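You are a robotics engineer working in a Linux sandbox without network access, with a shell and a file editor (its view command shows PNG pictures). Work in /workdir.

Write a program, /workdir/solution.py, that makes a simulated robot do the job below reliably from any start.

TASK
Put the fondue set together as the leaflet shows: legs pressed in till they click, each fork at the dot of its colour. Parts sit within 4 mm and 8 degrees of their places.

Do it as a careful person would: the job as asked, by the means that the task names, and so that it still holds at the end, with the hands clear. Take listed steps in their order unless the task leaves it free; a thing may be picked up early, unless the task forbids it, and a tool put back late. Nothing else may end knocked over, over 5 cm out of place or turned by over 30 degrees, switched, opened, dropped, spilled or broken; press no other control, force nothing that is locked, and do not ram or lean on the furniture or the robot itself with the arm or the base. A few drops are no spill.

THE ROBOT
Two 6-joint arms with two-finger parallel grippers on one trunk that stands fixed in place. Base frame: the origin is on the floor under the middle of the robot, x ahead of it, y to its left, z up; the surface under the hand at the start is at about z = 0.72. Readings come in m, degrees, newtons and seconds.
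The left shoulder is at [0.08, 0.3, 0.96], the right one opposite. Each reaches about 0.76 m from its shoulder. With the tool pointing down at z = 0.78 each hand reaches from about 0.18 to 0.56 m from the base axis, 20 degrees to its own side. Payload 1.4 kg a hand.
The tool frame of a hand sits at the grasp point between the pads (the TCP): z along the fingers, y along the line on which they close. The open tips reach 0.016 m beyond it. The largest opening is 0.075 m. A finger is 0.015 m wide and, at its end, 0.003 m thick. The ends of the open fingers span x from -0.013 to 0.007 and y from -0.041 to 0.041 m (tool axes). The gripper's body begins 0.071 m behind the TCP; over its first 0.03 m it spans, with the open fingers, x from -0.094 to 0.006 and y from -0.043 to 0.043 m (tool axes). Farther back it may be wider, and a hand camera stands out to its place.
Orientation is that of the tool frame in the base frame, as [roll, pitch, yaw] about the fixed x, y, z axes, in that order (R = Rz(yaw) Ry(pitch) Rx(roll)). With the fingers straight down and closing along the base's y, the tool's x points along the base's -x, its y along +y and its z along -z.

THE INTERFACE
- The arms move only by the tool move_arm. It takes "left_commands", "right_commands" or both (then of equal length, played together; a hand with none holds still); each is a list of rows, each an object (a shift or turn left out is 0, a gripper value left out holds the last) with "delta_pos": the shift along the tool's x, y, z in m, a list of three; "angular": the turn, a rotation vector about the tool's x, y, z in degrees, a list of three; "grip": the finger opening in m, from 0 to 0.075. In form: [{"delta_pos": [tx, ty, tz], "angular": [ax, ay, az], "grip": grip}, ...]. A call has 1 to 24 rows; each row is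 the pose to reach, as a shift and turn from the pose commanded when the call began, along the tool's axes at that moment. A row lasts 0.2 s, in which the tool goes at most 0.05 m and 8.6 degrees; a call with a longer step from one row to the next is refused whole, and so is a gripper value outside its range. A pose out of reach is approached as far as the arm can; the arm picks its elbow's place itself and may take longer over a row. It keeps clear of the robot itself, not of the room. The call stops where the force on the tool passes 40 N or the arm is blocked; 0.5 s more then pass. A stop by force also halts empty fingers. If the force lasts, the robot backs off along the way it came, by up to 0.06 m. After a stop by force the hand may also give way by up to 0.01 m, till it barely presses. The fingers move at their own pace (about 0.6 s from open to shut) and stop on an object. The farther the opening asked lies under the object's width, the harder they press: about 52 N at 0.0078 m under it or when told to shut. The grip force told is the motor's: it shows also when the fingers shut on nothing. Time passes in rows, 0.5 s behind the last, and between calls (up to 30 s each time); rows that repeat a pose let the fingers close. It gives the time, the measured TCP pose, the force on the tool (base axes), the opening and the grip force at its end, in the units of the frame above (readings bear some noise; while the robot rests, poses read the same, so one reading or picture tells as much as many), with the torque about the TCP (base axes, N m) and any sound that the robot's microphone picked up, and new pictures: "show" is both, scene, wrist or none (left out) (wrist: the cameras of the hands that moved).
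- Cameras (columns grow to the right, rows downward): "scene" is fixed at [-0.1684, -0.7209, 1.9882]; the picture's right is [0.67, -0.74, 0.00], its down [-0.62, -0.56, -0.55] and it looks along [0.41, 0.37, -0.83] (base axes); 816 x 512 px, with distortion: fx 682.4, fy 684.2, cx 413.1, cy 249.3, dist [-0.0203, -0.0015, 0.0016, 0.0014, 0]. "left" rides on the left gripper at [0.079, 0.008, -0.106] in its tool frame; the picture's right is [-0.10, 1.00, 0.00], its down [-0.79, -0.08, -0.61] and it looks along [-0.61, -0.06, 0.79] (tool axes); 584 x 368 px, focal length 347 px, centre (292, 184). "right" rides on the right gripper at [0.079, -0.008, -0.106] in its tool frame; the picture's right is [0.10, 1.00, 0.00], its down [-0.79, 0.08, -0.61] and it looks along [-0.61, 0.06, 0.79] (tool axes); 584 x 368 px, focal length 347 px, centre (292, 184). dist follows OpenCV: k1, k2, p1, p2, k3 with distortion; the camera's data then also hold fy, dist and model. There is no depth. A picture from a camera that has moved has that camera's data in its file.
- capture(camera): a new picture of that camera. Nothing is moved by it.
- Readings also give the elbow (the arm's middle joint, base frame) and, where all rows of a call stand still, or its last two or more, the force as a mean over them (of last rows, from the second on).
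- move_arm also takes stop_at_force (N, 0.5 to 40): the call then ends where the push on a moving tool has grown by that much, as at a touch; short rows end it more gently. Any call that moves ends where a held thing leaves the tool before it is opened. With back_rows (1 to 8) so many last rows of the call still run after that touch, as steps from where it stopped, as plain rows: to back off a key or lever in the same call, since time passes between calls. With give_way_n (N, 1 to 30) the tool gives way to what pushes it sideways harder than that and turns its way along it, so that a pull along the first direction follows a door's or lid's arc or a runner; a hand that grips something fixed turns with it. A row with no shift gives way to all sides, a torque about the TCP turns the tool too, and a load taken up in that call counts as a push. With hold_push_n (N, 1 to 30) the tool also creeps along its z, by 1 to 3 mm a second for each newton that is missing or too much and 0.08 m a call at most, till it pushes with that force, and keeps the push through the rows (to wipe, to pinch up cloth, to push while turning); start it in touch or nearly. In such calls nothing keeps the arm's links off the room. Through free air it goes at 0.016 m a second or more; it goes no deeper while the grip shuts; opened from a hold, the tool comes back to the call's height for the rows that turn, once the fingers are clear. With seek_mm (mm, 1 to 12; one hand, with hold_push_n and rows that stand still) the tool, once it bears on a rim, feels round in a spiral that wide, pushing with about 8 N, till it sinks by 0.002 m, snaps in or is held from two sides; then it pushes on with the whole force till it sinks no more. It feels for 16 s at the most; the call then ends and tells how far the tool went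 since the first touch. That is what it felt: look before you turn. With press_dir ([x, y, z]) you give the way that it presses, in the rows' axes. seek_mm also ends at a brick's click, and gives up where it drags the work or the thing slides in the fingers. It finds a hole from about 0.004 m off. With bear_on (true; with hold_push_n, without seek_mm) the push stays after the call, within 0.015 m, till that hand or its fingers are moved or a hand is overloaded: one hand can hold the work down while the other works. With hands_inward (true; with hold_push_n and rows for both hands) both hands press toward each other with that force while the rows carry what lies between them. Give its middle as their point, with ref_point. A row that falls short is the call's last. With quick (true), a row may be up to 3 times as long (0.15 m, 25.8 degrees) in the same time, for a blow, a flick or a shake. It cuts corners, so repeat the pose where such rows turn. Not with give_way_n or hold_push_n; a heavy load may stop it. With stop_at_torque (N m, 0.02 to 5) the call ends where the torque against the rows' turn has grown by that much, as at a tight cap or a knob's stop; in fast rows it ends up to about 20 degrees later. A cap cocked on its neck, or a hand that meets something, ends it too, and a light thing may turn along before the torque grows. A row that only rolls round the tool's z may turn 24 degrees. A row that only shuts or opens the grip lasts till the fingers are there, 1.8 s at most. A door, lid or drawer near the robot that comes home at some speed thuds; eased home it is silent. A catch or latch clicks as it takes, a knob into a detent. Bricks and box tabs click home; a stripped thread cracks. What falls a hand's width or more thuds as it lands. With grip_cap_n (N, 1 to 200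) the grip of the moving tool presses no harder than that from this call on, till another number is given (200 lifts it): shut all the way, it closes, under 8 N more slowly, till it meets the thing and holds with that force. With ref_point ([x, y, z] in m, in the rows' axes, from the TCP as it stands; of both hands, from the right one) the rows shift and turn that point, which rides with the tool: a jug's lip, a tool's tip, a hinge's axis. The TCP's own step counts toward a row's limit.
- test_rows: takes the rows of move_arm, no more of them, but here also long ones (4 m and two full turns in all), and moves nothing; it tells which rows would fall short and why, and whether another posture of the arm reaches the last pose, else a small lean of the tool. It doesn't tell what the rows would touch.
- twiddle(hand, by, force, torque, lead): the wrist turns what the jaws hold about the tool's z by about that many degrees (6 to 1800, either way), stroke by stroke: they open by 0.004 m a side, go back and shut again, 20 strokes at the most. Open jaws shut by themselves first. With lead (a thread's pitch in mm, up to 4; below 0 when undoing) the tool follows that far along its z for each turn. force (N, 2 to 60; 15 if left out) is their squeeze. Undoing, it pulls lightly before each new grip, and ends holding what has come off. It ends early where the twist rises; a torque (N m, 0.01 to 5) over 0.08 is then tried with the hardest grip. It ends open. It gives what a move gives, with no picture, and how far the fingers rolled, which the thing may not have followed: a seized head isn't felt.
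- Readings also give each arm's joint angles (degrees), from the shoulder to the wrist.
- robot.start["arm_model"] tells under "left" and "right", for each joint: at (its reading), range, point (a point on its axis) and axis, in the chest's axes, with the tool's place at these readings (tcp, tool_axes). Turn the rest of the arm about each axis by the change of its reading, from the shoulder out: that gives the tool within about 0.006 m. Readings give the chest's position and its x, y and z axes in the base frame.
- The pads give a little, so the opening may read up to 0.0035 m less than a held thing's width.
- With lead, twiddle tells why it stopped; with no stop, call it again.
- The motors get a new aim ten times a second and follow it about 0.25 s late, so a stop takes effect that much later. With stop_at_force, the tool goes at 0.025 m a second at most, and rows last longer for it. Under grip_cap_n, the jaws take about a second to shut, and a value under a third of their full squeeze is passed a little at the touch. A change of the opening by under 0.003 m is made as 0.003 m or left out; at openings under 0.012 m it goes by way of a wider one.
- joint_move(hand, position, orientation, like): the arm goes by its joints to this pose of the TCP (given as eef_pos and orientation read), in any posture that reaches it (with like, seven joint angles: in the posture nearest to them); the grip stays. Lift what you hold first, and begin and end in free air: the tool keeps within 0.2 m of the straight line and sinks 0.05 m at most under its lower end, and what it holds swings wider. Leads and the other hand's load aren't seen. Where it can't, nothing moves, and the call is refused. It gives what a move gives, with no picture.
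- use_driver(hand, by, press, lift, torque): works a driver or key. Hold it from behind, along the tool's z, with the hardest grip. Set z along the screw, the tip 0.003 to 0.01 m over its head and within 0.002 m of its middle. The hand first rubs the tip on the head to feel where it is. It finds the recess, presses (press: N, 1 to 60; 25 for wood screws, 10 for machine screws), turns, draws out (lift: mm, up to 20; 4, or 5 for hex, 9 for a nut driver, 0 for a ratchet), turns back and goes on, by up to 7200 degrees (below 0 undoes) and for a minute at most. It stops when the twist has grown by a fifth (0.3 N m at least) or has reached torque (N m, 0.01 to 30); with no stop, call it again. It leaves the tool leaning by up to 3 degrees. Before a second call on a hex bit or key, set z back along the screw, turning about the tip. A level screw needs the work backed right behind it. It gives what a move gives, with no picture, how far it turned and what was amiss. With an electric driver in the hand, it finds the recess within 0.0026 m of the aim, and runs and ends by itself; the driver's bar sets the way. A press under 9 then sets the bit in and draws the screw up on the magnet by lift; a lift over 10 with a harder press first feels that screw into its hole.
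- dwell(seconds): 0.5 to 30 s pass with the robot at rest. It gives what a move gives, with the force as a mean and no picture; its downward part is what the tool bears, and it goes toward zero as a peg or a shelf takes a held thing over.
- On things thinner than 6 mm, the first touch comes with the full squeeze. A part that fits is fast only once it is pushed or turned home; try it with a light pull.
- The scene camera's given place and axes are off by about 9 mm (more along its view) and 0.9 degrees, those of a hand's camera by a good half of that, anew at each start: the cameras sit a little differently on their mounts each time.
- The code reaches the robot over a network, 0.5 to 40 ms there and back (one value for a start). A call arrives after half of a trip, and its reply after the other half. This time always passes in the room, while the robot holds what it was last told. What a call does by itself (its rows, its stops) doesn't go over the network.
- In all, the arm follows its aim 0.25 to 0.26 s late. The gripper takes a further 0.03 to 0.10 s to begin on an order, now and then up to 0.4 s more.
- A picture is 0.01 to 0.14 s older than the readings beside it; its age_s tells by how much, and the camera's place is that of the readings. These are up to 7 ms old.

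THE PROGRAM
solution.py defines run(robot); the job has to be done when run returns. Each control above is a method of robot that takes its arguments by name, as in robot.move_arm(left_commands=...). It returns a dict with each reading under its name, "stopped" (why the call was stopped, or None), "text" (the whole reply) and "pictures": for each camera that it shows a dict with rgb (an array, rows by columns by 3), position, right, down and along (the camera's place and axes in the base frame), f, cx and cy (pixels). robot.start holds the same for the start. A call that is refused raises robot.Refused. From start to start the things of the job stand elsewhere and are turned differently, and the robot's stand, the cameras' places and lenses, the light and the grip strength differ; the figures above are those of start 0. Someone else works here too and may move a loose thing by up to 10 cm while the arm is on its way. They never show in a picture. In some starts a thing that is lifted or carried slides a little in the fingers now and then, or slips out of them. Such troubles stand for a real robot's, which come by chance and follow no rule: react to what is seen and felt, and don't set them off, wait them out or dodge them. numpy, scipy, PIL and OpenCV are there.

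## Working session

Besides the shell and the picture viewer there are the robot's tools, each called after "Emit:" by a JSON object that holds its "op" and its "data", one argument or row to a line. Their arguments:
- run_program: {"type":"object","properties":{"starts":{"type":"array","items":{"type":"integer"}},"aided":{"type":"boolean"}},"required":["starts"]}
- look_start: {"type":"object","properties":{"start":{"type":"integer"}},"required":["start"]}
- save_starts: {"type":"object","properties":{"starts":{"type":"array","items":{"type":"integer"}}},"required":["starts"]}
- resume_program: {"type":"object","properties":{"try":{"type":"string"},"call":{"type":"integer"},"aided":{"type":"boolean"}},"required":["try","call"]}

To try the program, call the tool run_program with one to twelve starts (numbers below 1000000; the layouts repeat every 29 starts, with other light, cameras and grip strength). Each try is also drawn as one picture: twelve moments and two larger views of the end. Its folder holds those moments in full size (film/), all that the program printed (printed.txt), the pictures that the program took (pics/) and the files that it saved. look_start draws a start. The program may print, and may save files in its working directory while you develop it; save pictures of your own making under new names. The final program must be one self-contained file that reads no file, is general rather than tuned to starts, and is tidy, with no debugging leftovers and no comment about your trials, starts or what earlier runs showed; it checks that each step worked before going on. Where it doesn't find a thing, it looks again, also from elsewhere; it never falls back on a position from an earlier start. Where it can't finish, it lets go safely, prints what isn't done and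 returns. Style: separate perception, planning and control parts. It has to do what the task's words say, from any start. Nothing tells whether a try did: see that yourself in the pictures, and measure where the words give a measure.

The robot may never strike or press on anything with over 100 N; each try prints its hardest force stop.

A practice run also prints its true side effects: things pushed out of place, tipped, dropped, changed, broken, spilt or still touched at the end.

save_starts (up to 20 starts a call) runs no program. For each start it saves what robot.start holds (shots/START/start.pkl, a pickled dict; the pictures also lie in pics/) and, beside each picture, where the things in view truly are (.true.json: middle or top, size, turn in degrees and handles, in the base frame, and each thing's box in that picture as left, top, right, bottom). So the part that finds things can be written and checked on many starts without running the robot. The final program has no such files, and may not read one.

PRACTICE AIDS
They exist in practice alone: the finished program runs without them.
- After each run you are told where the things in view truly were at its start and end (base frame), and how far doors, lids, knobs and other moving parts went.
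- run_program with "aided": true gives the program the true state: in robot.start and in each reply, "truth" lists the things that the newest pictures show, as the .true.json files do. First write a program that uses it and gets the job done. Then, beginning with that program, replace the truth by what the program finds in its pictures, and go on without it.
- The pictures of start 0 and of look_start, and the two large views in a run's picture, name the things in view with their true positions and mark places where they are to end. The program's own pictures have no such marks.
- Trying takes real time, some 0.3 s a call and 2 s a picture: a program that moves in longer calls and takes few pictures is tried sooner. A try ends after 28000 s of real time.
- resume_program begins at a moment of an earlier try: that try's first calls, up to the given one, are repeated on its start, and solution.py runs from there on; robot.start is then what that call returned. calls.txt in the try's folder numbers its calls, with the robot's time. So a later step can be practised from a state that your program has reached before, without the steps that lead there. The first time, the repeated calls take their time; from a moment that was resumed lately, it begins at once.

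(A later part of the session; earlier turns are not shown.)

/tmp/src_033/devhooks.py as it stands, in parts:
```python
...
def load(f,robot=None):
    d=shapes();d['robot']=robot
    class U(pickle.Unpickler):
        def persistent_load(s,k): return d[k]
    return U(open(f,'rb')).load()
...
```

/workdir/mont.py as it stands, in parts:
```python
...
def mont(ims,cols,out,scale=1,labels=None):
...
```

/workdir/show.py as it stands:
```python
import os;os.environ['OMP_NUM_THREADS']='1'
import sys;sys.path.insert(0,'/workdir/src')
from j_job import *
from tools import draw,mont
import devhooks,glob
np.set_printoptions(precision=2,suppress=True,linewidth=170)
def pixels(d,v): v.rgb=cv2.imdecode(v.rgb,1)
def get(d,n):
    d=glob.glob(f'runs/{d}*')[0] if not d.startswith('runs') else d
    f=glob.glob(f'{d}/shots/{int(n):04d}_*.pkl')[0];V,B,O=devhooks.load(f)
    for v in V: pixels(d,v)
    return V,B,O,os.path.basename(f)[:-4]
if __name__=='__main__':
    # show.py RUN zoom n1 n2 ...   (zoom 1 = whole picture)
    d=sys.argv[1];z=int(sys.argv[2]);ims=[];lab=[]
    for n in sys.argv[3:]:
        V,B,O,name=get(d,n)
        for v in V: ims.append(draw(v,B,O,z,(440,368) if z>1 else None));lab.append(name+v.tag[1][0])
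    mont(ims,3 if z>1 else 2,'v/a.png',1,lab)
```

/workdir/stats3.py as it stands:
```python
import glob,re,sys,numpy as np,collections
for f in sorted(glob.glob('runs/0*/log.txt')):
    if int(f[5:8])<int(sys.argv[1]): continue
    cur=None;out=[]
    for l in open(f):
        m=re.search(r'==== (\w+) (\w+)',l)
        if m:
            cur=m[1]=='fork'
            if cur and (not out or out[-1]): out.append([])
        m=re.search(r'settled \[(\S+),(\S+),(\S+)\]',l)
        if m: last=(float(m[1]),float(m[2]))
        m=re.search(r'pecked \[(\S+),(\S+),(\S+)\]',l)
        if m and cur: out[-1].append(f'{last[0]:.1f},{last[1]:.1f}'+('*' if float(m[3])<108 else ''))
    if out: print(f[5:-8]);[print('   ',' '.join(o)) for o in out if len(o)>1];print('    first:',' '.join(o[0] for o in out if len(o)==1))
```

Emit:
{"op": "run_program", "data": {
  "starts": [177,188,190,200,178,183]
}}

```text
start 177: the program ran to its end; ended at 1763 s after 1260 calls; force stops 0; side effects: none; picture: runs/034_start177/film.png
truly, at the start (base frame, m): fondue base middle [0.435, -0.11, 0.799], turned -90.0 degrees; fondue burner middle [0.627, -0.2, 0.741], turned 163.0 degrees; fuel tin middle [0.448, -0.316, 0.747], turned 20.0 degrees; burner cover middle [0.682, -0.043, 0.733], turned -49.0 degrees; flame snuffer middle [0.243, -0.205, 0.737], turned -112.0 degrees; pot ring middle [0.295, -0.43, 0.736], turned -86.0 degrees; fondue pot middle [0.449, 0.346, 0.767], turned -179.0 degrees; splash guard middle [0.52, -0.43, 0.741], turned -90.0 degrees; sauce cup middle [0.246, 0.128, 0.744], turned -96.0 degrees; sauce cup middle [0.391, 0.115, 0.746], turned -90.0 degrees; sauce cup middle [0.467, 0.13, 0.746], turned -165.0 degrees; sauce cup middle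 [0.686, 0.15, 0.737], turned 177.0 degrees; red fondue fork middle [0.413, -0.537, 0.835], turned -90.0 degrees; orange fondue fork middle [0.305, -0.537, 0.835], turned -90.0 degrees; yellow fondue fork middle [0.485, -0.537, 0.835], turned -90.0 degrees; green fondue fork middle [0.341, -0.537, 0.835], turned -90.0 degrees
truly, at the end (base frame, m): fondue base middle [0.436, -0.111, 0.799], turned -90.0 degrees; fondue burner middle [0.418, -0.111, 0.762], turned 166.0 degrees; burner cover middle [0.417, -0.111, 0.782], turned -65.0 degrees; pot ring middle [0.413, -0.1, 0.839], turned 30.0 degrees; fondue pot middle [0.381, -0.094, 0.876], turned -115.0 degrees; splash guard middle [0.419, -0.11, 0.92], turned -42.0 degrees; sauce cup middle [0.33, 0.002, 0.764], turned 157.0 degrees; sauce cup middle [0.415, -0.224, 0.764], turned -109.0 degrees; sauce cup middle [0.417, 0.001, 0.764], turned -169.0 degrees; sauce cup middle [0.331, -0.225, 0.764], turned 136.0 degrees; red fondue fork middle [0.56, -0.02, 0.853], turned 29.0 degrees; orange fondue fork middle [0.559, -0.056, 0.853], turned -18.0 degrees; yellow fondue fork middle [0.558, -0.092, 0.853], turned 10.0 degrees; green fondue fork middle [0.56, -0.128, 0.853], turned -29.0 degrees; blue fondue fork middle [0.559, -0.164, 0.853], turned -48.0 degrees; white fondue fork middle [0.56, -0.2, 0.853], turned -38.0 degrees
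Trying again: the ring slipped out of the fingers.
The fondue set is put together.

start 188: the program ran to its end; ended at 1477 s after 979 calls; force stops 0; side effects: none; picture: runs/034_start188/film.png
truly, at the start (base frame, m): fondue base middle [0.435, -0.11, 0.799], turned -90.0 degrees; fondue burner middle [0.685, -0.072, 0.735], turned -83.0 degrees; fuel tin middle [0.246, -0.158, 0.745], turned -96.0 degrees; burner cover middle [0.47, -0.31, 0.742], turned -90.0 degrees; flame snuffer middle [0.263, -0.3, 0.742], turned -95.0 degrees; pot ring middle [0.342, -0.425, 0.736], turned -90.0 degrees; fondue pot middle [0.377, 0.255, 0.767], turned 90.0 degrees; splash guard middle [0.52, -0.43, 0.741], turned -90.0 degrees; sauce cup middle [0.305, 0.115, 0.746], turned -90.0 degrees; sauce cup middle [0.391, 0.115, 0.746], turned -90.0 degrees; sauce cup middle [0.705, 0.316, 0.737], turned -164.0 degrees; sauce cup middle [0.651, 0.159, 0.737], turned 155.0 degrees; red fondue fork middle [0.413, -0.537, 0.835], turned -90.0 degrees; orange fondue fork middle [0.305, -0.537, 0.835], turned -90.0 degrees; yellow fondue fork middle [0.485, -0.537, 0.835], turned -90.0 degrees; green fondue fork middle [0.341, -0.537, 0.835], turned -90.0 degrees
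truly, at the end (base frame, m): fondue base middle [0.436, -0.11, 0.799], turned -90.0 degrees; fondue burner middle [0.417, -0.111, 0.762], turned -108.0 degrees; burner cover middle [0.418, -0.112, 0.782], turned -58.0 degrees; pot ring middle [0.431, -0.111, 0.839], turned -90.0 degrees; fondue pot middle [0.381, -0.093, 0.876], turned -115.0 degrees; splash guard middle [0.418, -0.11, 0.92], turned -47.0 degrees; sauce cup middle [0.417, -0.223, 0.764], turned -120.0 degrees; sauce cup middle [0.416, 0.002, 0.764], turned -91.0 degrees; sauce cup middle [0.332, -0.223, 0.764], turned 101.0 degrees; red fondue fork middle [0.559, -0.021, 0.853], turned 20.0 degrees; orange fondue fork middle [0.559, -0.056, 0.853], turned -19.0 degrees; yellow fondue fork middle [0.559, -0.093, 0.853], turned 9.0 degrees; green fondue fork middle [0.559, -0.128, 0.853], turned -50.0 degrees; blue fondue fork middle [0.559, -0.165, 0.853], turned -50.0 degrees; white fondue fork middle [0.559, -0.2, 0.853], turned -11.0 degrees; stand leg middle [0.384, -0.052, 0.796], turned -140.0 degrees
The fondue set is put together.

start 190: the program ran to its end; ended at 1703 s after 1164 calls; force stops 0; side effects: none; picture: runs/034_start190/film.png
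truly, at the start (base frame, m): fondue base middle [0.435, -0.16, 0.799], turned -90.0 degrees; fondue burner middle [0.56, -0.36, 0.744], turned -90.0 degrees; fuel tin middle [0.262, -0.363, 0.747], turned 93.0 degrees; burner cover middle [0.47, -0.36, 0.742], turned -90.0 degrees; flame snuffer middle [0.324, -0.367, 0.742], turned 93.0 degrees; pot ring middle [0.342, -0.475, 0.736], turned -90.0 degrees; fondue pot middle [0.433, 0.309, 0.765], turned -68.0 degrees; splash guard middle [0.52, -0.48, 0.741], turned -90.0 degrees; sauce cup middle [0.274, 0.09, 0.746], turned 147.0 degrees; sauce cup middle [0.421, 0.045, 0.746], turned 139.0 degrees; sauce cup middle [0.634, -0.221, 0.742], turned -92.0 degrees; sauce cup middle [0.753, 0.173, 0.737], turned 95.0 degrees; red fondue fork middle [0.413, -0.587, 0.835], turned -90.0 degrees; orange fondue fork middle [0.305, -0.587, 0.835], turned -90.0 degrees; yellow fondue fork middle [0.485, -0.587, 0.835], turned -90.0 degrees; green fondue fork middle [0.341, -0.587, 0.835], turned -90.0 degrees
truly, at the end (base frame, m): fondue base middle [0.431, -0.15, 0.799], turned -83.0 degrees; fondue burner middle [0.413, -0.152, 0.762], turned -51.0 degrees; burner cover middle [0.412, -0.153, 0.782], turned -59.0 degrees; pot ring middle [0.426, -0.151, 0.839], turned -83.0 degrees; fondue pot middle [0.375, -0.14, 0.876], turned -108.0 degrees; splash guard middle [0.416, -0.153, 0.92], turned -44.0 degrees; sauce cup middle [0.341, -0.276, 0.764], turned 100.0 degrees; sauce cup middle [0.397, -0.041, 0.764], turned -75.0 degrees; sauce cup middle [0.314, -0.051, 0.764], turned -24.0 degrees; red fondue fork middle [0.543, -0.046, 0.853], turned 28.0 degrees; orange fondue fork middle [0.547, -0.082, 0.853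], turned -25.0 degrees; yellow fondue fork middle [0.552, -0.118, 0.853], turned 8.0 degrees; green fondue fork middle [0.556, -0.153, 0.853], turned -24.0 degrees; blue fondue fork middle [0.56, -0.189, 0.853], turned -43.0 degrees; white fondue fork middle [0.565, -0.225, 0.853], turned -32.0 degrees; stand leg middle [0.372, -0.099, 0.796], turned -143.0 degrees
The fondue set is put together.

start 200: the program ran to its end; ended at 1611 s after 1095 calls; force stops 0; side effects: none; picture: runs/034_start200/film.png
truly, at the start (base frame, m): fondue base middle [0.434, -0.108, 0.799], turned -90.0 degrees; fondue burner middle [0.652, -0.081, 0.735], turned 78.0 degrees; fuel tin middle [0.244, -0.107, 0.744], turned 163.0 degrees; burner cover middle [0.469, -0.308, 0.742], turned -90.0 degrees; flame snuffer middle [0.379, -0.308, 0.742], turned -90.0 degrees; pot ring middle [0.353, -0.421, 0.736], turned 92.0 degrees; fondue pot middle [0.397, 0.299, 0.767], turned -175.0 degrees; splash guard middle [0.519, -0.428, 0.741], turned -90.0 degrees; sauce cup middle [0.304, 0.117, 0.746], turned -90.0 degrees; sauce cup middle [0.41, 0.127, 0.746], turned -62.0 degrees; sauce cup middle [0.693, 0.205, 0.737], turned 93.0 degrees; sauce cup middle [0.622, 0.114, 0.744], turned 109.0 degrees; red fondue fork middle [0.412, -0.535, 0.835], turned -90.0 degrees; orange fondue fork middle [0.304, -0.535, 0.835], turned -90.0 degrees; yellow fondue fork middle [0.484, -0.535, 0.835], turned -90.0 degrees; green fondue fork middle [0.34, -0.535, 0.835], turned -90.0 degrees
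truly, at the end (base frame, m): fondue base middle [0.434, -0.102, 0.799], turned -76.0 degrees; fondue burner middle [0.417, -0.106, 0.762], turned 49.0 degrees; burner cover middle [0.417, -0.106, 0.782], turned -68.0 degrees; pot ring middle [0.414, -0.118, 0.839], turned 164.0 degrees; fondue pot middle [0.377, -0.097, 0.876], turned -101.0 degrees; splash guard middle [0.419, -0.105, 0.92], turned -42.0 degrees; sauce cup middle [0.443, -0.217, 0.764], turned -145.0 degrees; sauce cup middle [0.387, 0.002, 0.764], turned -51.0 degrees; sauce cup middle [0.359, -0.238, 0.764], turned 44.0 degrees; sauce cup middle [0.305, -0.018, 0.764], turned 70.0 degrees; red fondue fork middle [0.533, 0.014, 0.853], turned 24.0 degrees; orange fondue fork middle [0.541, -0.019, 0.853], turned -6.0 degrees; yellow fondue fork middle [0.549, -0.056, 0.853], turned 14.0 degrees; green fondue fork middle [0.559, -0.09, 0.853], turned -26.0 degrees; blue fondue fork middle [0.566, -0.126, 0.853], turned -36.0 degrees; white fondue fork middle [0.576, -0.161, 0.853], turned -26.0 degrees
The fondue set is put together.

start 178: the program ran to its end; ended at 1838 s after 1344 calls; force stops 0; side effects: none; picture: runs/034_start178/film.png
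truly, at the start (base frame, m): fondue base middle [0.426, -0.108, 0.799], turned -89.0 degrees; fondue burner middle [0.464, -0.416, 0.744], turned -174.0 degrees; fuel tin middle [0.311, -0.308, 0.747], turned 83.0 degrees; burner cover middle [0.557, -0.334, 0.742], turned -34.0 degrees; flame snuffer middle [0.373, -0.308, 0.742], turned -89.0 degrees; pot ring middle [0.337, -0.424, 0.736], turned -89.0 degrees; fondue pot middle [0.423, 0.298, 0.767], turned 114.0 degrees; splash guard middle [0.584, -0.462, 0.741], turned 177.0 degrees; sauce cup middle [0.274, 0.14, 0.746], turned 9.0 degrees; sauce cup middle [0.363, 0.112, 0.746], turned -177.0 degrees; sauce cup middle [0.562, 0.111, 0.746], turned -147.0 degrees; red fondue fork middle [0.409, -0.535, 0.835], turned -89.0 degrees; orange fondue fork middle [0.301, -0.536, 0.835], turned -89.0 degrees; yellow fondue fork middle [0.481, -0.534, 0.835], turned -89.0 degrees; green fondue fork middle [0.337, -0.536, 0.835], turned -89.0 degrees; blue fondue fork middle [0.445, -0.535, 0.835], turned -89.0 degrees
truly, at the end (base frame, m): fondue base middle [0.427, -0.108, 0.799], turned -89.0 degrees; fondue burner middle [0.41, -0.108, 0.762], turned -55.0 degrees; burner cover middle [0.411, -0.109, 0.782], turned 6.0 degrees; flame snuffer middle [0.41, -0.108, 0.803], turned -59.0 degrees; pot ring middle [0.423, -0.109, 0.839], turned -89.0 degrees; fondue pot middle [0.372, -0.094, 0.876], turned -113.0 degrees; splash guard middle [0.411, -0.109, 0.92], turned -144.0 degrees; sauce cup middle [0.409, -0.221, 0.764], turned -67.0 degrees; sauce cup middle [0.324, -0.223, 0.764], turned 153.0 degrees; sauce cup middle [0.407, 0.003, 0.764], turned -164.0 degrees; sauce cup middle [0.321, 0.005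, 0.764], turned 27.0 degrees; red fondue fork middle [0.55, -0.017, 0.853], turned 21.0 degrees; orange fondue fork middle [0.55, -0.052, 0.853], turned -22.0 degrees; yellow fondue fork middle [0.551, -0.089, 0.853], turned 15.0 degrees; green fondue fork middle [0.551, -0.125, 0.853], turned -29.0 degrees; blue fondue fork middle [0.551, -0.161, 0.853], turned -30.0 degrees
Trying again: the burner is not where it was.
Trying again: the fork does not go into its place.
The fondue set is put together.

start 183: the program ran to its end; ended at 1560 s after 1084 calls; force stops 0; side effects: none; picture: runs/034_start183/film.png
truly, at the start (base frame, m): fondue base middle [0.387, -0.12, 0.799], turned -90.0 degrees; fondue burner middle [0.512, -0.321, 0.744], turned -90.0 degrees; fuel tin middle [0.209, -0.199, 0.747], turned -89.0 degrees; burner cover middle [0.422, -0.32, 0.742], turned -90.0 degrees; flame snuffer middle [0.312, -0.323, 0.742], turned 52.0 degrees; pot ring middle [0.294, -0.435, 0.736], turned -90.0 degrees; fondue pot middle [0.303, 0.289, 0.767], turned -132.0 degrees; splash guard middle [0.471, -0.441, 0.741], turned -90.0 degrees; sauce cup middle [0.333, 0.068, 0.746], turned 178.0 degrees; sauce cup middle [0.627, -0.056, 0.737], turned -167.0 degrees; sauce cup middle [0.578, 0.118, 0.744], turned -97.0 degrees; red fondue fork middle [0.364, -0.547, 0.835], turned -90.0 degrees; orange fondue fork middle [0.256, -0.547, 0.835], turned -90.0 degrees; yellow fondue fork middle [0.436, -0.547, 0.835], turned -90.0 degrees; green fondue fork middle [0.292, -0.547, 0.835], turned -90.0 degrees; blue fondue fork middle [0.4, -0.547, 0.835], turned -90.0 degrees
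truly, at the end (base frame, m): fondue base middle [0.388, -0.121, 0.799], turned -90.0 degrees; fondue burner middle [0.37, -0.12, 0.762], turned -56.0 degrees; burner cover middle [0.37, -0.121, 0.782], turned -56.0 degrees; flame snuffer middle [0.371, -0.121, 0.803], turned 90.0 degrees; pot ring middle [0.383, -0.121, 0.839], turned -90.0 degrees; fondue pot middle [0.332, -0.104, 0.876], turned -116.0 degrees; splash guard middle [0.37, -0.121, 0.92], turned -38.0 degrees; sauce cup middle [0.368, -0.234, 0.764], turned -160.0 degrees; sauce cup middle [0.367, -0.007, 0.764], turned 172.0 degrees; sauce cup middle [0.283, -0.009, 0.764], turned -168.0 degrees; sauce cup middle [0.282, -0.235, 0.764], turned -149.0 degrees; red fondue fork middle [0.512, -0.031, 0.853], turned 32.0 degrees; orange fondue fork middle [0.51, -0.067, 0.853], turned -11.0 degrees; yellow fondue fork middle [0.511, -0.102, 0.853], turned 19.0 degrees; green fondue fork middle [0.512, -0.139, 0.853], turned -31.0 degrees; blue fondue fork middle [0.511, -0.174, 0.853], turned -44.0 degrees
The fondue set is put together.
```

```bash
cd /workdir; cp -r src /tmp/src_034; for s in 177 188 190 200 178 183; do echo "#### $s"; ./lg 034_start$s 'Trouble|DOUBT|MET|haul|BASE|colours|set down' 150 | head -24; echo "pecks: $(grep -c pecked runs/034_start$s/log.txt)"; grep ' check ' runs/034_start$s/log.txt | awk '{printf "%s %s %s | ", $3,$4,$7}'; echo; done
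```

```text
#### 177
[136] set down cover [549.9,99.5,729.0] 0.00
[474] colours [2,4,1,5,0,3] caps [[14.3,1.7,-15.4],
[1132] Trouble the ring slipped out of the fingers
pecks: 33
cup 0.86 [-0.5,-0.3,-0.1] | cup 0.80 [-0.8,-0.8,-0.1] | cup 0.82 [-0.2,-0.9,0.1] | cup 0.73 [-0.8,-0.3,0.7] | fork 0.87 [0.6,0.5,1.2] | fork 0.83 [0.8,0.2,0.2] | fork 0.87 [0.5,0.6,0.6] | fork 0.90 [0.7,0.6,1.1] | fork 0.83 [0.0,0.2,0.7] | fork 0.82 [-0.4,0.8,1.0] | pot 0.60 [1.5,-1.0,-1.9] | guard 0.75 [0.2,0.8,-0.7] | 
#### 188
[471] colours [2,4,1,5,0,3] caps [[15.4,2.5,-14.3],
[885] set down pot [392.8,148.9,729.0] 0.00
pecks: 20
cup 0.69 [1.0,0.0,-0.3] | cup 0.73 [0.1,1.8,0.8] | cup 0.72 [0.8,0.7,-1.3] | cup 0.86 [0.8,0.0,-0.1] | fork 0.83 [0.2,-0.1,1.7] | fork 0.95 [0.7,0.7,0.6] | fork 0.88 [0.6,0.1,0.6] | fork 0.84 [0.4,-0.1,1.4] | fork 0.88 [0.5,-0.4,0.9] | fork 0.89 [1.1,-0.2,0.5] | pot 0.57 [0.6,-0.1,-1.3] | guard 0.69 [-1.5,0.3,-0.6] | 
#### 190
[187] ==== haul [-24.2,24.2,0.0] ('right', array([-54.71712965,  57.2632569 ,  37.41806592]), np.float64(10.000000000000028))
[201] CHECKPOINT haul cpu 76 t 314
[208] BASE moved [5.0,3.5,0.0] 5.48 at [412.1,-133.5,729.0] 4.37
[223] set down cup [459.8,166.5,729.0] 0.00
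[235] ==== haul [22.1,-18.5,0.0] ('right', array([-54.71712965,  57.2632569 ,  37.41806592]), np.float64(10.000000000000028))
[250] CHECKPOINT haul cpu 88 t 388
[257] BASE moved [4.3,6.1,0.0] 5.33 at [430.7,-150.9,729.0] 7.35
[527] colours [2,4,1,5,0,3] caps [[14.2,1.9,-12.5],
pecks: 27
cup 0.80 [-0.2,-0.3,-0.2] | cup 0.89 [1.6,-0.7,-0.4] | cup 0.72 [-0.4,0.4,-0.4] | cup 0.78 [0.5,0.4,-0.4] | fork 0.86 [-0.0,-0.5,1.2] | fork 0.90 [0.9,-0.4,0.7] | fork 0.88 [0.3,-0.8,0.7] | fork 0.84 [0.4,-0.4,1.1] | fork 0.90 [0.9,-0.0,1.0] | fork 0.83 [-0.1,-0.7,1.5] | pot 0.58 [1.3,0.0,-2.2] | guard 0.71 [2.1,-1.1,-0.6] | 
#### 200
[48] ==== haul [0.0,46.0,0.0] ('right', array([45.37728228, -3.07307251, 36.58562517]), np.float64(40.0))
[65] CHECKPOINT haul cpu 57 t 141
[72] BASE moved [0.4,-5.8,0.0] 7.26 at [424.9,-73.2,729.0] 7.66
[109] ==== haul [8.1,-32.7,0.0] ('right', array([-54.71712965,  57.2632569 ,  37.41806592]), np.float64(10.000000000000028))
[126] CHECKPOINT haul cpu 76 t 236
[133] BASE moved [5.2,8.8,0.0] 7.03 at [433.7,-102.2,729.0] 13.85
[500] colours [2,4,1,5,0,3] caps [[14.4,1.7,-15.2],
pecks: 23
cup 0.70 [-0.1,-1.2,-0.5] | cup 0.68 [-0.1,0.4,-1.4] | cup 0.79 [1.4,-0.5,-0.0] | cup 0.73 [-0.2,-0.7,-0.5] | fork 0.72 [0.7,0.7,0.5] | fork 0.91 [0.8,-0.4,1.0] | fork 0.91 [1.2,-0.3,0.8] | fork 0.74 [0.8,-0.3,0.7] | fork 0.91 [-0.3,-0.5,0.9] | fork 0.84 [-0.5,-0.9,1.0] | pot 0.55 [1.2,1.5,-1.5] | guard 0.72 [-0.0,0.7,-0.8] | 
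#### 178
[52] Trouble the burner is not where it was
[470] colours [2,4,1,5,0,3] caps [[12.8,1.2,-15.1],
[1112] Trouble the fork does not go into its place
pecks: 41
cup 0.74 [0.1,-1.2,-0.1] | cup 0.73 [0.1,0.1,0.3] | cup 0.76 [0.1,1.3,-0.8] | cup 0.87 [0.8,-0.1,-0.1] | fork 0.83 [0.4,0.3,1.2] | fork 0.90 [0.5,-0.9,0.4] | fork 0.84 [0.3,-0.2,0.8] | fork 0.78 [0.5,0.2,1.0] | fork 0.81 [0.2,-0.7,0.5] | fork 0.91 [0.6,-0.8,1.0] | pot 0.60 [2.1,-0.8,-2.7] | guard 0.73 [0.7,-0.1,-0.8] | 
#### 183
[464] colours [2,4,1,5,0,3] caps [[14.0,1.8,-12.2],
pecks: 31
cup 0.81 [-1.5,0.3,-0.2] | cup 0.92 [0.7,-0.4,-0.3] | cup 0.83 [-0.0,-2.1,-0.3] | cup 0.72 [-1.0,-0.1,0.5] | fork 0.88 [-0.4,-0.5,0.9] | fork 0.97 [0.6,0.1,0.4] | fork 0.81 [0.7,0.4,0.4] | fork 0.80 [0.4,0.5,0.7] | fork 0.95 [1.0,0.9,0.3] | fork 0.93 [0.3,0.5,0.7] | pot 0.59 [0.9,-0.5,-2.4] | guard 0.78 [0.3,-0.1,-0.4] | 
```

```bash
cd /workdir; cat > ends.py <<'E'
# ends.py RUN : the raw pictures of the final look-over of each start, one row a start
from show import *
ims=[];lab=[]
for d in sorted(glob.glob(f'runs/{sys.argv[1]}_*')):
    F=sorted(glob.glob(d+'/shots/*_check.pkl'))
    if not F: continue
    V,B,O=devhooks.load(F[-1])
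    for v in (V+V)[:3]:
        ims.append(cv2.resize(cv2.imdecode(v.rgb,1) if v.rgb.ndim<3 else v.rgb,None,fx=.75,fy=.75,interpolation=cv2.INTER_AREA));lab.append(d[5:])
mont(ims,3,'v/a.png',1,lab)
E
python3 ends.py 034
```

```text
(no output)
```

View /workdir/v/a.png

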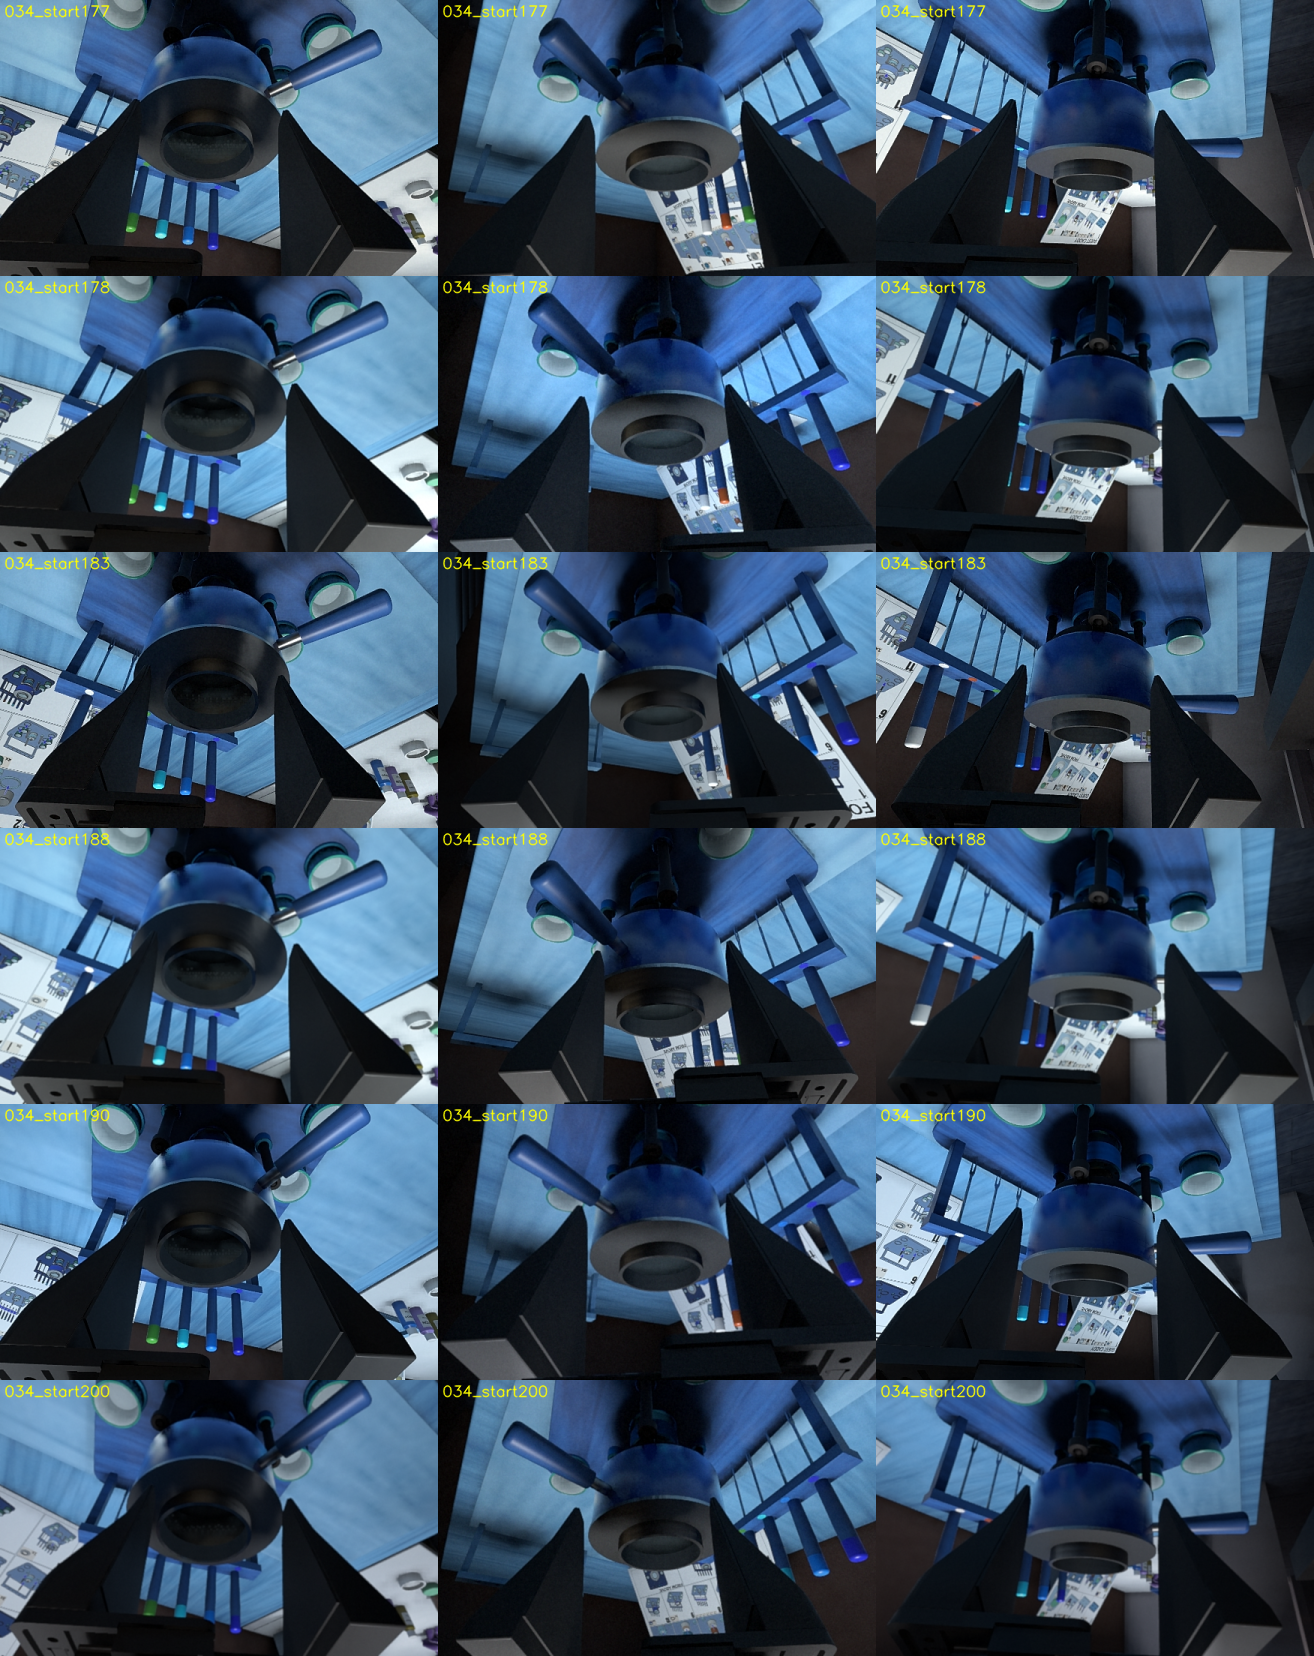

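```bash
cd /workdir; awk -F'[][]' '$2>=900 && $2<=1200' runs/034_start178/log.txt | grep -E '====|pecked|settled|Trouble|sunk|in hole|PLACED|MET' | cut -c1-130 | head -70; python3 stats3.py 033 2>/dev/null | tail -50 | cut -c1-200
```

```text
[935] settled [-0.1,-0.2,115.4] tilt 0.20 [2.1,0.6,2.8]
[936] pecked [-0.1,0.1,115.1] tilt 0.29 [2.5,0.1,3.2]
[946] settled [0.9,0.4,119.1] tilt 0.10 [2.3,0.4,0.5]
[947] pecked [9.2,1.1,114.1] tilt 1.58 [2.0,0.4,6.8]
[957] settled [-2.5,0.3,117.1] tilt 0.25 [1.5,0.3,0.4]
[958] pecked [-0.4,0.6,115.3] tilt 0.38 [1.0,0.6,2.5]
[988] settled [-0.4,-1.0,117.1] tilt 0.12 [0.6,0.6,0.0]
[989] pecked [6.5,0.4,113.8] tilt 1.34 [0.4,0.3,5.9]
[999] settled [-0.8,0.7,117.2] tilt 0.03 [2.4,0.3,1.0]
[1000] pecked [7.0,2.7,114.2] tilt 1.51 [1.2,0.2,6.7]
[1017] settled [1.1,-1.1,116.8] tilt 0.06 [-1.4,-0.1,-0.7]
[1018] pecked [2.8,-2.2,94.4] tilt 0.19 [2.5,0.7,1.2]
[1019] sunk [3.6,-3.4,74.9] tilt 0.28 [0.5,0.4,-0.8]
[1024] in hole [4.5,3.7,0.0] tilt 0.72
[1046] settled [1.0,-1.8,117.6] tilt 0.06 [-1.7,0.9,0.0]
[1047] pecked [10.1,0.3,113.9] tilt 1.47 [1.0,1.0,4.7]
[1063] settled [0.3,1.1,117.6] tilt 0.10 [-3.2,-0.3,-2.2]
[1064] pecked [7.6,2.1,113.8] tilt 1.31 [2.1,0.1,5.5]
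[1083] settled [1.7,0.0,117.0] tilt 0.09 [1.7,0.7,-0.2]
[1084] pecked [1.1,-2.3,93.8] tilt 0.29 [0.1,0.6,0.9]
[1085] sunk [1.3,-3.4,72.4] tilt 0.29 [-1.4,0.2,1.1]
[1090] in hole [3.9,3.4,0.0] tilt 0.51
[1109] settled [2.2,-0.5,117.1] tilt 0.12 [-2.3,-0.5,-1.9]
[1110] pecked [7.3,0.5,114.1] tilt 0.98 [0.9,-0.6,4.9]
[1112] Trouble the fork does not go into its place
[1132] settled [0.1,0.3,116.1] tilt 0.16 [2.8,1.5,2.2]
[1133] pecked [4.3,1.3,115.0] tilt 0.84 [0.8,1.7,3.0]
[1141] settled [0.4,-0.7,116.6] tilt 0.04 [1.6,0.2,1.0]
[1142] pecked [5.1,-0.2,113.6] tilt 0.93 [0.5,1.3,2.5]
[1151] settled [-1.2,-0.2,116.4] tilt 0.08 [1.3,-1.2,1.1]
[1152] pecked [1.4,0.0,113.8] tilt 0.42 [0.6,0.4,3.3]
[1168] settled [1.0,1.0,116.7] tilt 0.17 [0.4,0.5,0.5]
[1169] pecked [6.8,1.8,114.8] tilt 1.14 [1.2,0.2,3.9]
[1179] settled [-0.1,1.2,118.2] tilt 0.03 [-2.6,-0.6,-1.5]
[1180] pecked [4.6,1.9,113.8] tilt 0.80 [-0.1,-0.3,4.2]
[1190] settled [0.5,-0.3,116.8] tilt 0.13 [-0.8,-0.5,-0.2]
[1191] pecked [1.9,-1.5,96.9] tilt 0.33 [0.0,-0.3,2.0]
[1192] sunk [2.9,-2.9,72.5] tilt 0.14 [-0.5,-0.8,1.3]
[1197] in hole [1.1,0.2,-0.0] tilt 1.67
[1199] sunk [2.4,-2.9,48.6] tilt 0.30 [-0.3,0.4,0.3]
033_start165
    -1.4,-0.8 0.0,0.2*
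    0.3,0.4 -0.4,-0.8*
    first: -0.2,-0.5* -0.9,0.6* -0.3,-0.1* -0.0,-0.2*
033_start167
    1.4,-0.5 0.1,-0.8*
    0.2,-0.2 1.3,1.8 -0.7,0.7 -0.2,-1.3 1.5,-0.8 -2.6,-0.0 -0.1,0.8 -1.4,-0.6 1.8,0.8*
    first: -0.5,-1.2* -1.2,-1.2* 0.3,-0.0* -0.4,-0.3*
033_start172
    -0.6,0.3 -0.2,-1.9 0.5,0.1*
    first: -0.4,-0.1* 1.2,0.1* 0.0,0.2* 0.8,0.5* 0.5,-0.2*
033_start185
    0.1,-0.0 0.4,0.9 -0.1,-0.8 -1.2,0.5*
    -1.7,-0.6 0.1,-0.2*
    -0.2,0.1 1.7,-1.1*
    first: -0.3,-0.3* -0.5,0.8* 1.5,0.0*
033_start189
    first: -0.3,0.0* -0.1,0.1* -0.9,0.1* 0.3,0.2* -1.6,-0.4* -0.2,0.3*
033_start192
    1.0,0.8 -0.9,-1.3 -1.4,0.6 0.6,-0.7*
    0.5,0.2 -0.2,-0.3*
    -0.6,0.0 -0.2,-1.2*
    first: 1.0,0.5* -0.9,-0.6* -1.0,-0.5
034_start177
    -0.7,0.1 -0.2,-0.4 -0.3,-0.1*
    -0.2,0.0 0.1,-0.5 1.2,1.1 0.4,1.4 -1.4,-0.3 1.0,-0.6*
    0.3,0.2 0.5,-0.6 -2.4,-0.3 -1.1,0.3 0.5,1.2 -2.2,-2.1 -0.2,-1.5 1.9,-0.2*
    first: 0.2,-0.2* 1.1,0.4* 0.1,-0.1*
034_start178
    -0.2,-0.2 -0.2,1.1*
    0.3,0.1 0.2,-0.6 -0.6,0.6 -1.8,-2.2 2.2,1.7*
    -0.1,-0.2 0.9,0.4 -2.5,0.3 -0.4,-1.0 -0.8,0.7 1.1,-1.1* 1.0,-1.8 0.3,1.1 1.7,0.0* 2.2,-0.5 0.1,0.3 0.4,-0.7 -1.2,-0.2 1.0,1.0 -0.1,1.2 0.5,-0.3*
    first: -0.3,-0.2* -1.1,-0.6* 1.3,0.1*
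034_start183
    -0.0,-0.3 1.3,0.1*
    0.4,0.9 0.3,-0.6 -0.4,-0.1*
    -0.2,-0.1 0.1,0.3 1.0,-0.9 -1.4,1.1 0.5,1.2 -0.8,-1.3 1.1,1.1*
    first: -0.0,-0.3 1.0,0.7* 0.3,0.2*
034_start188
    first: -0.8,0.2* 0.1,0.1* -1.5,0.3* 0.1,0.1* 0.2,0.4* -0.2,0.0*
034_start190
    0.5,0.7 -0.4,-1.0 -0.5,0.5 1.0,-0.8*
    -0.8,-0.2 -0.3,0.2 0.7,-0.6 0.4,0.8 -0.3,-1.7*
    0.3,0.3 0.5,-1.3*
    first: -0.0,0.4* 0.4,-0.1* -2.0,-0.5*
034_start200
    1.0,0.4 -0.6,0.6 -0.4,-0.7 0.7,-0.7 -0.1,1.3*
    first: -0.5,0.4* -0.1,-0.0* -1.5,-0.4* -0.4,-0.7* 1.5,0.3*
```

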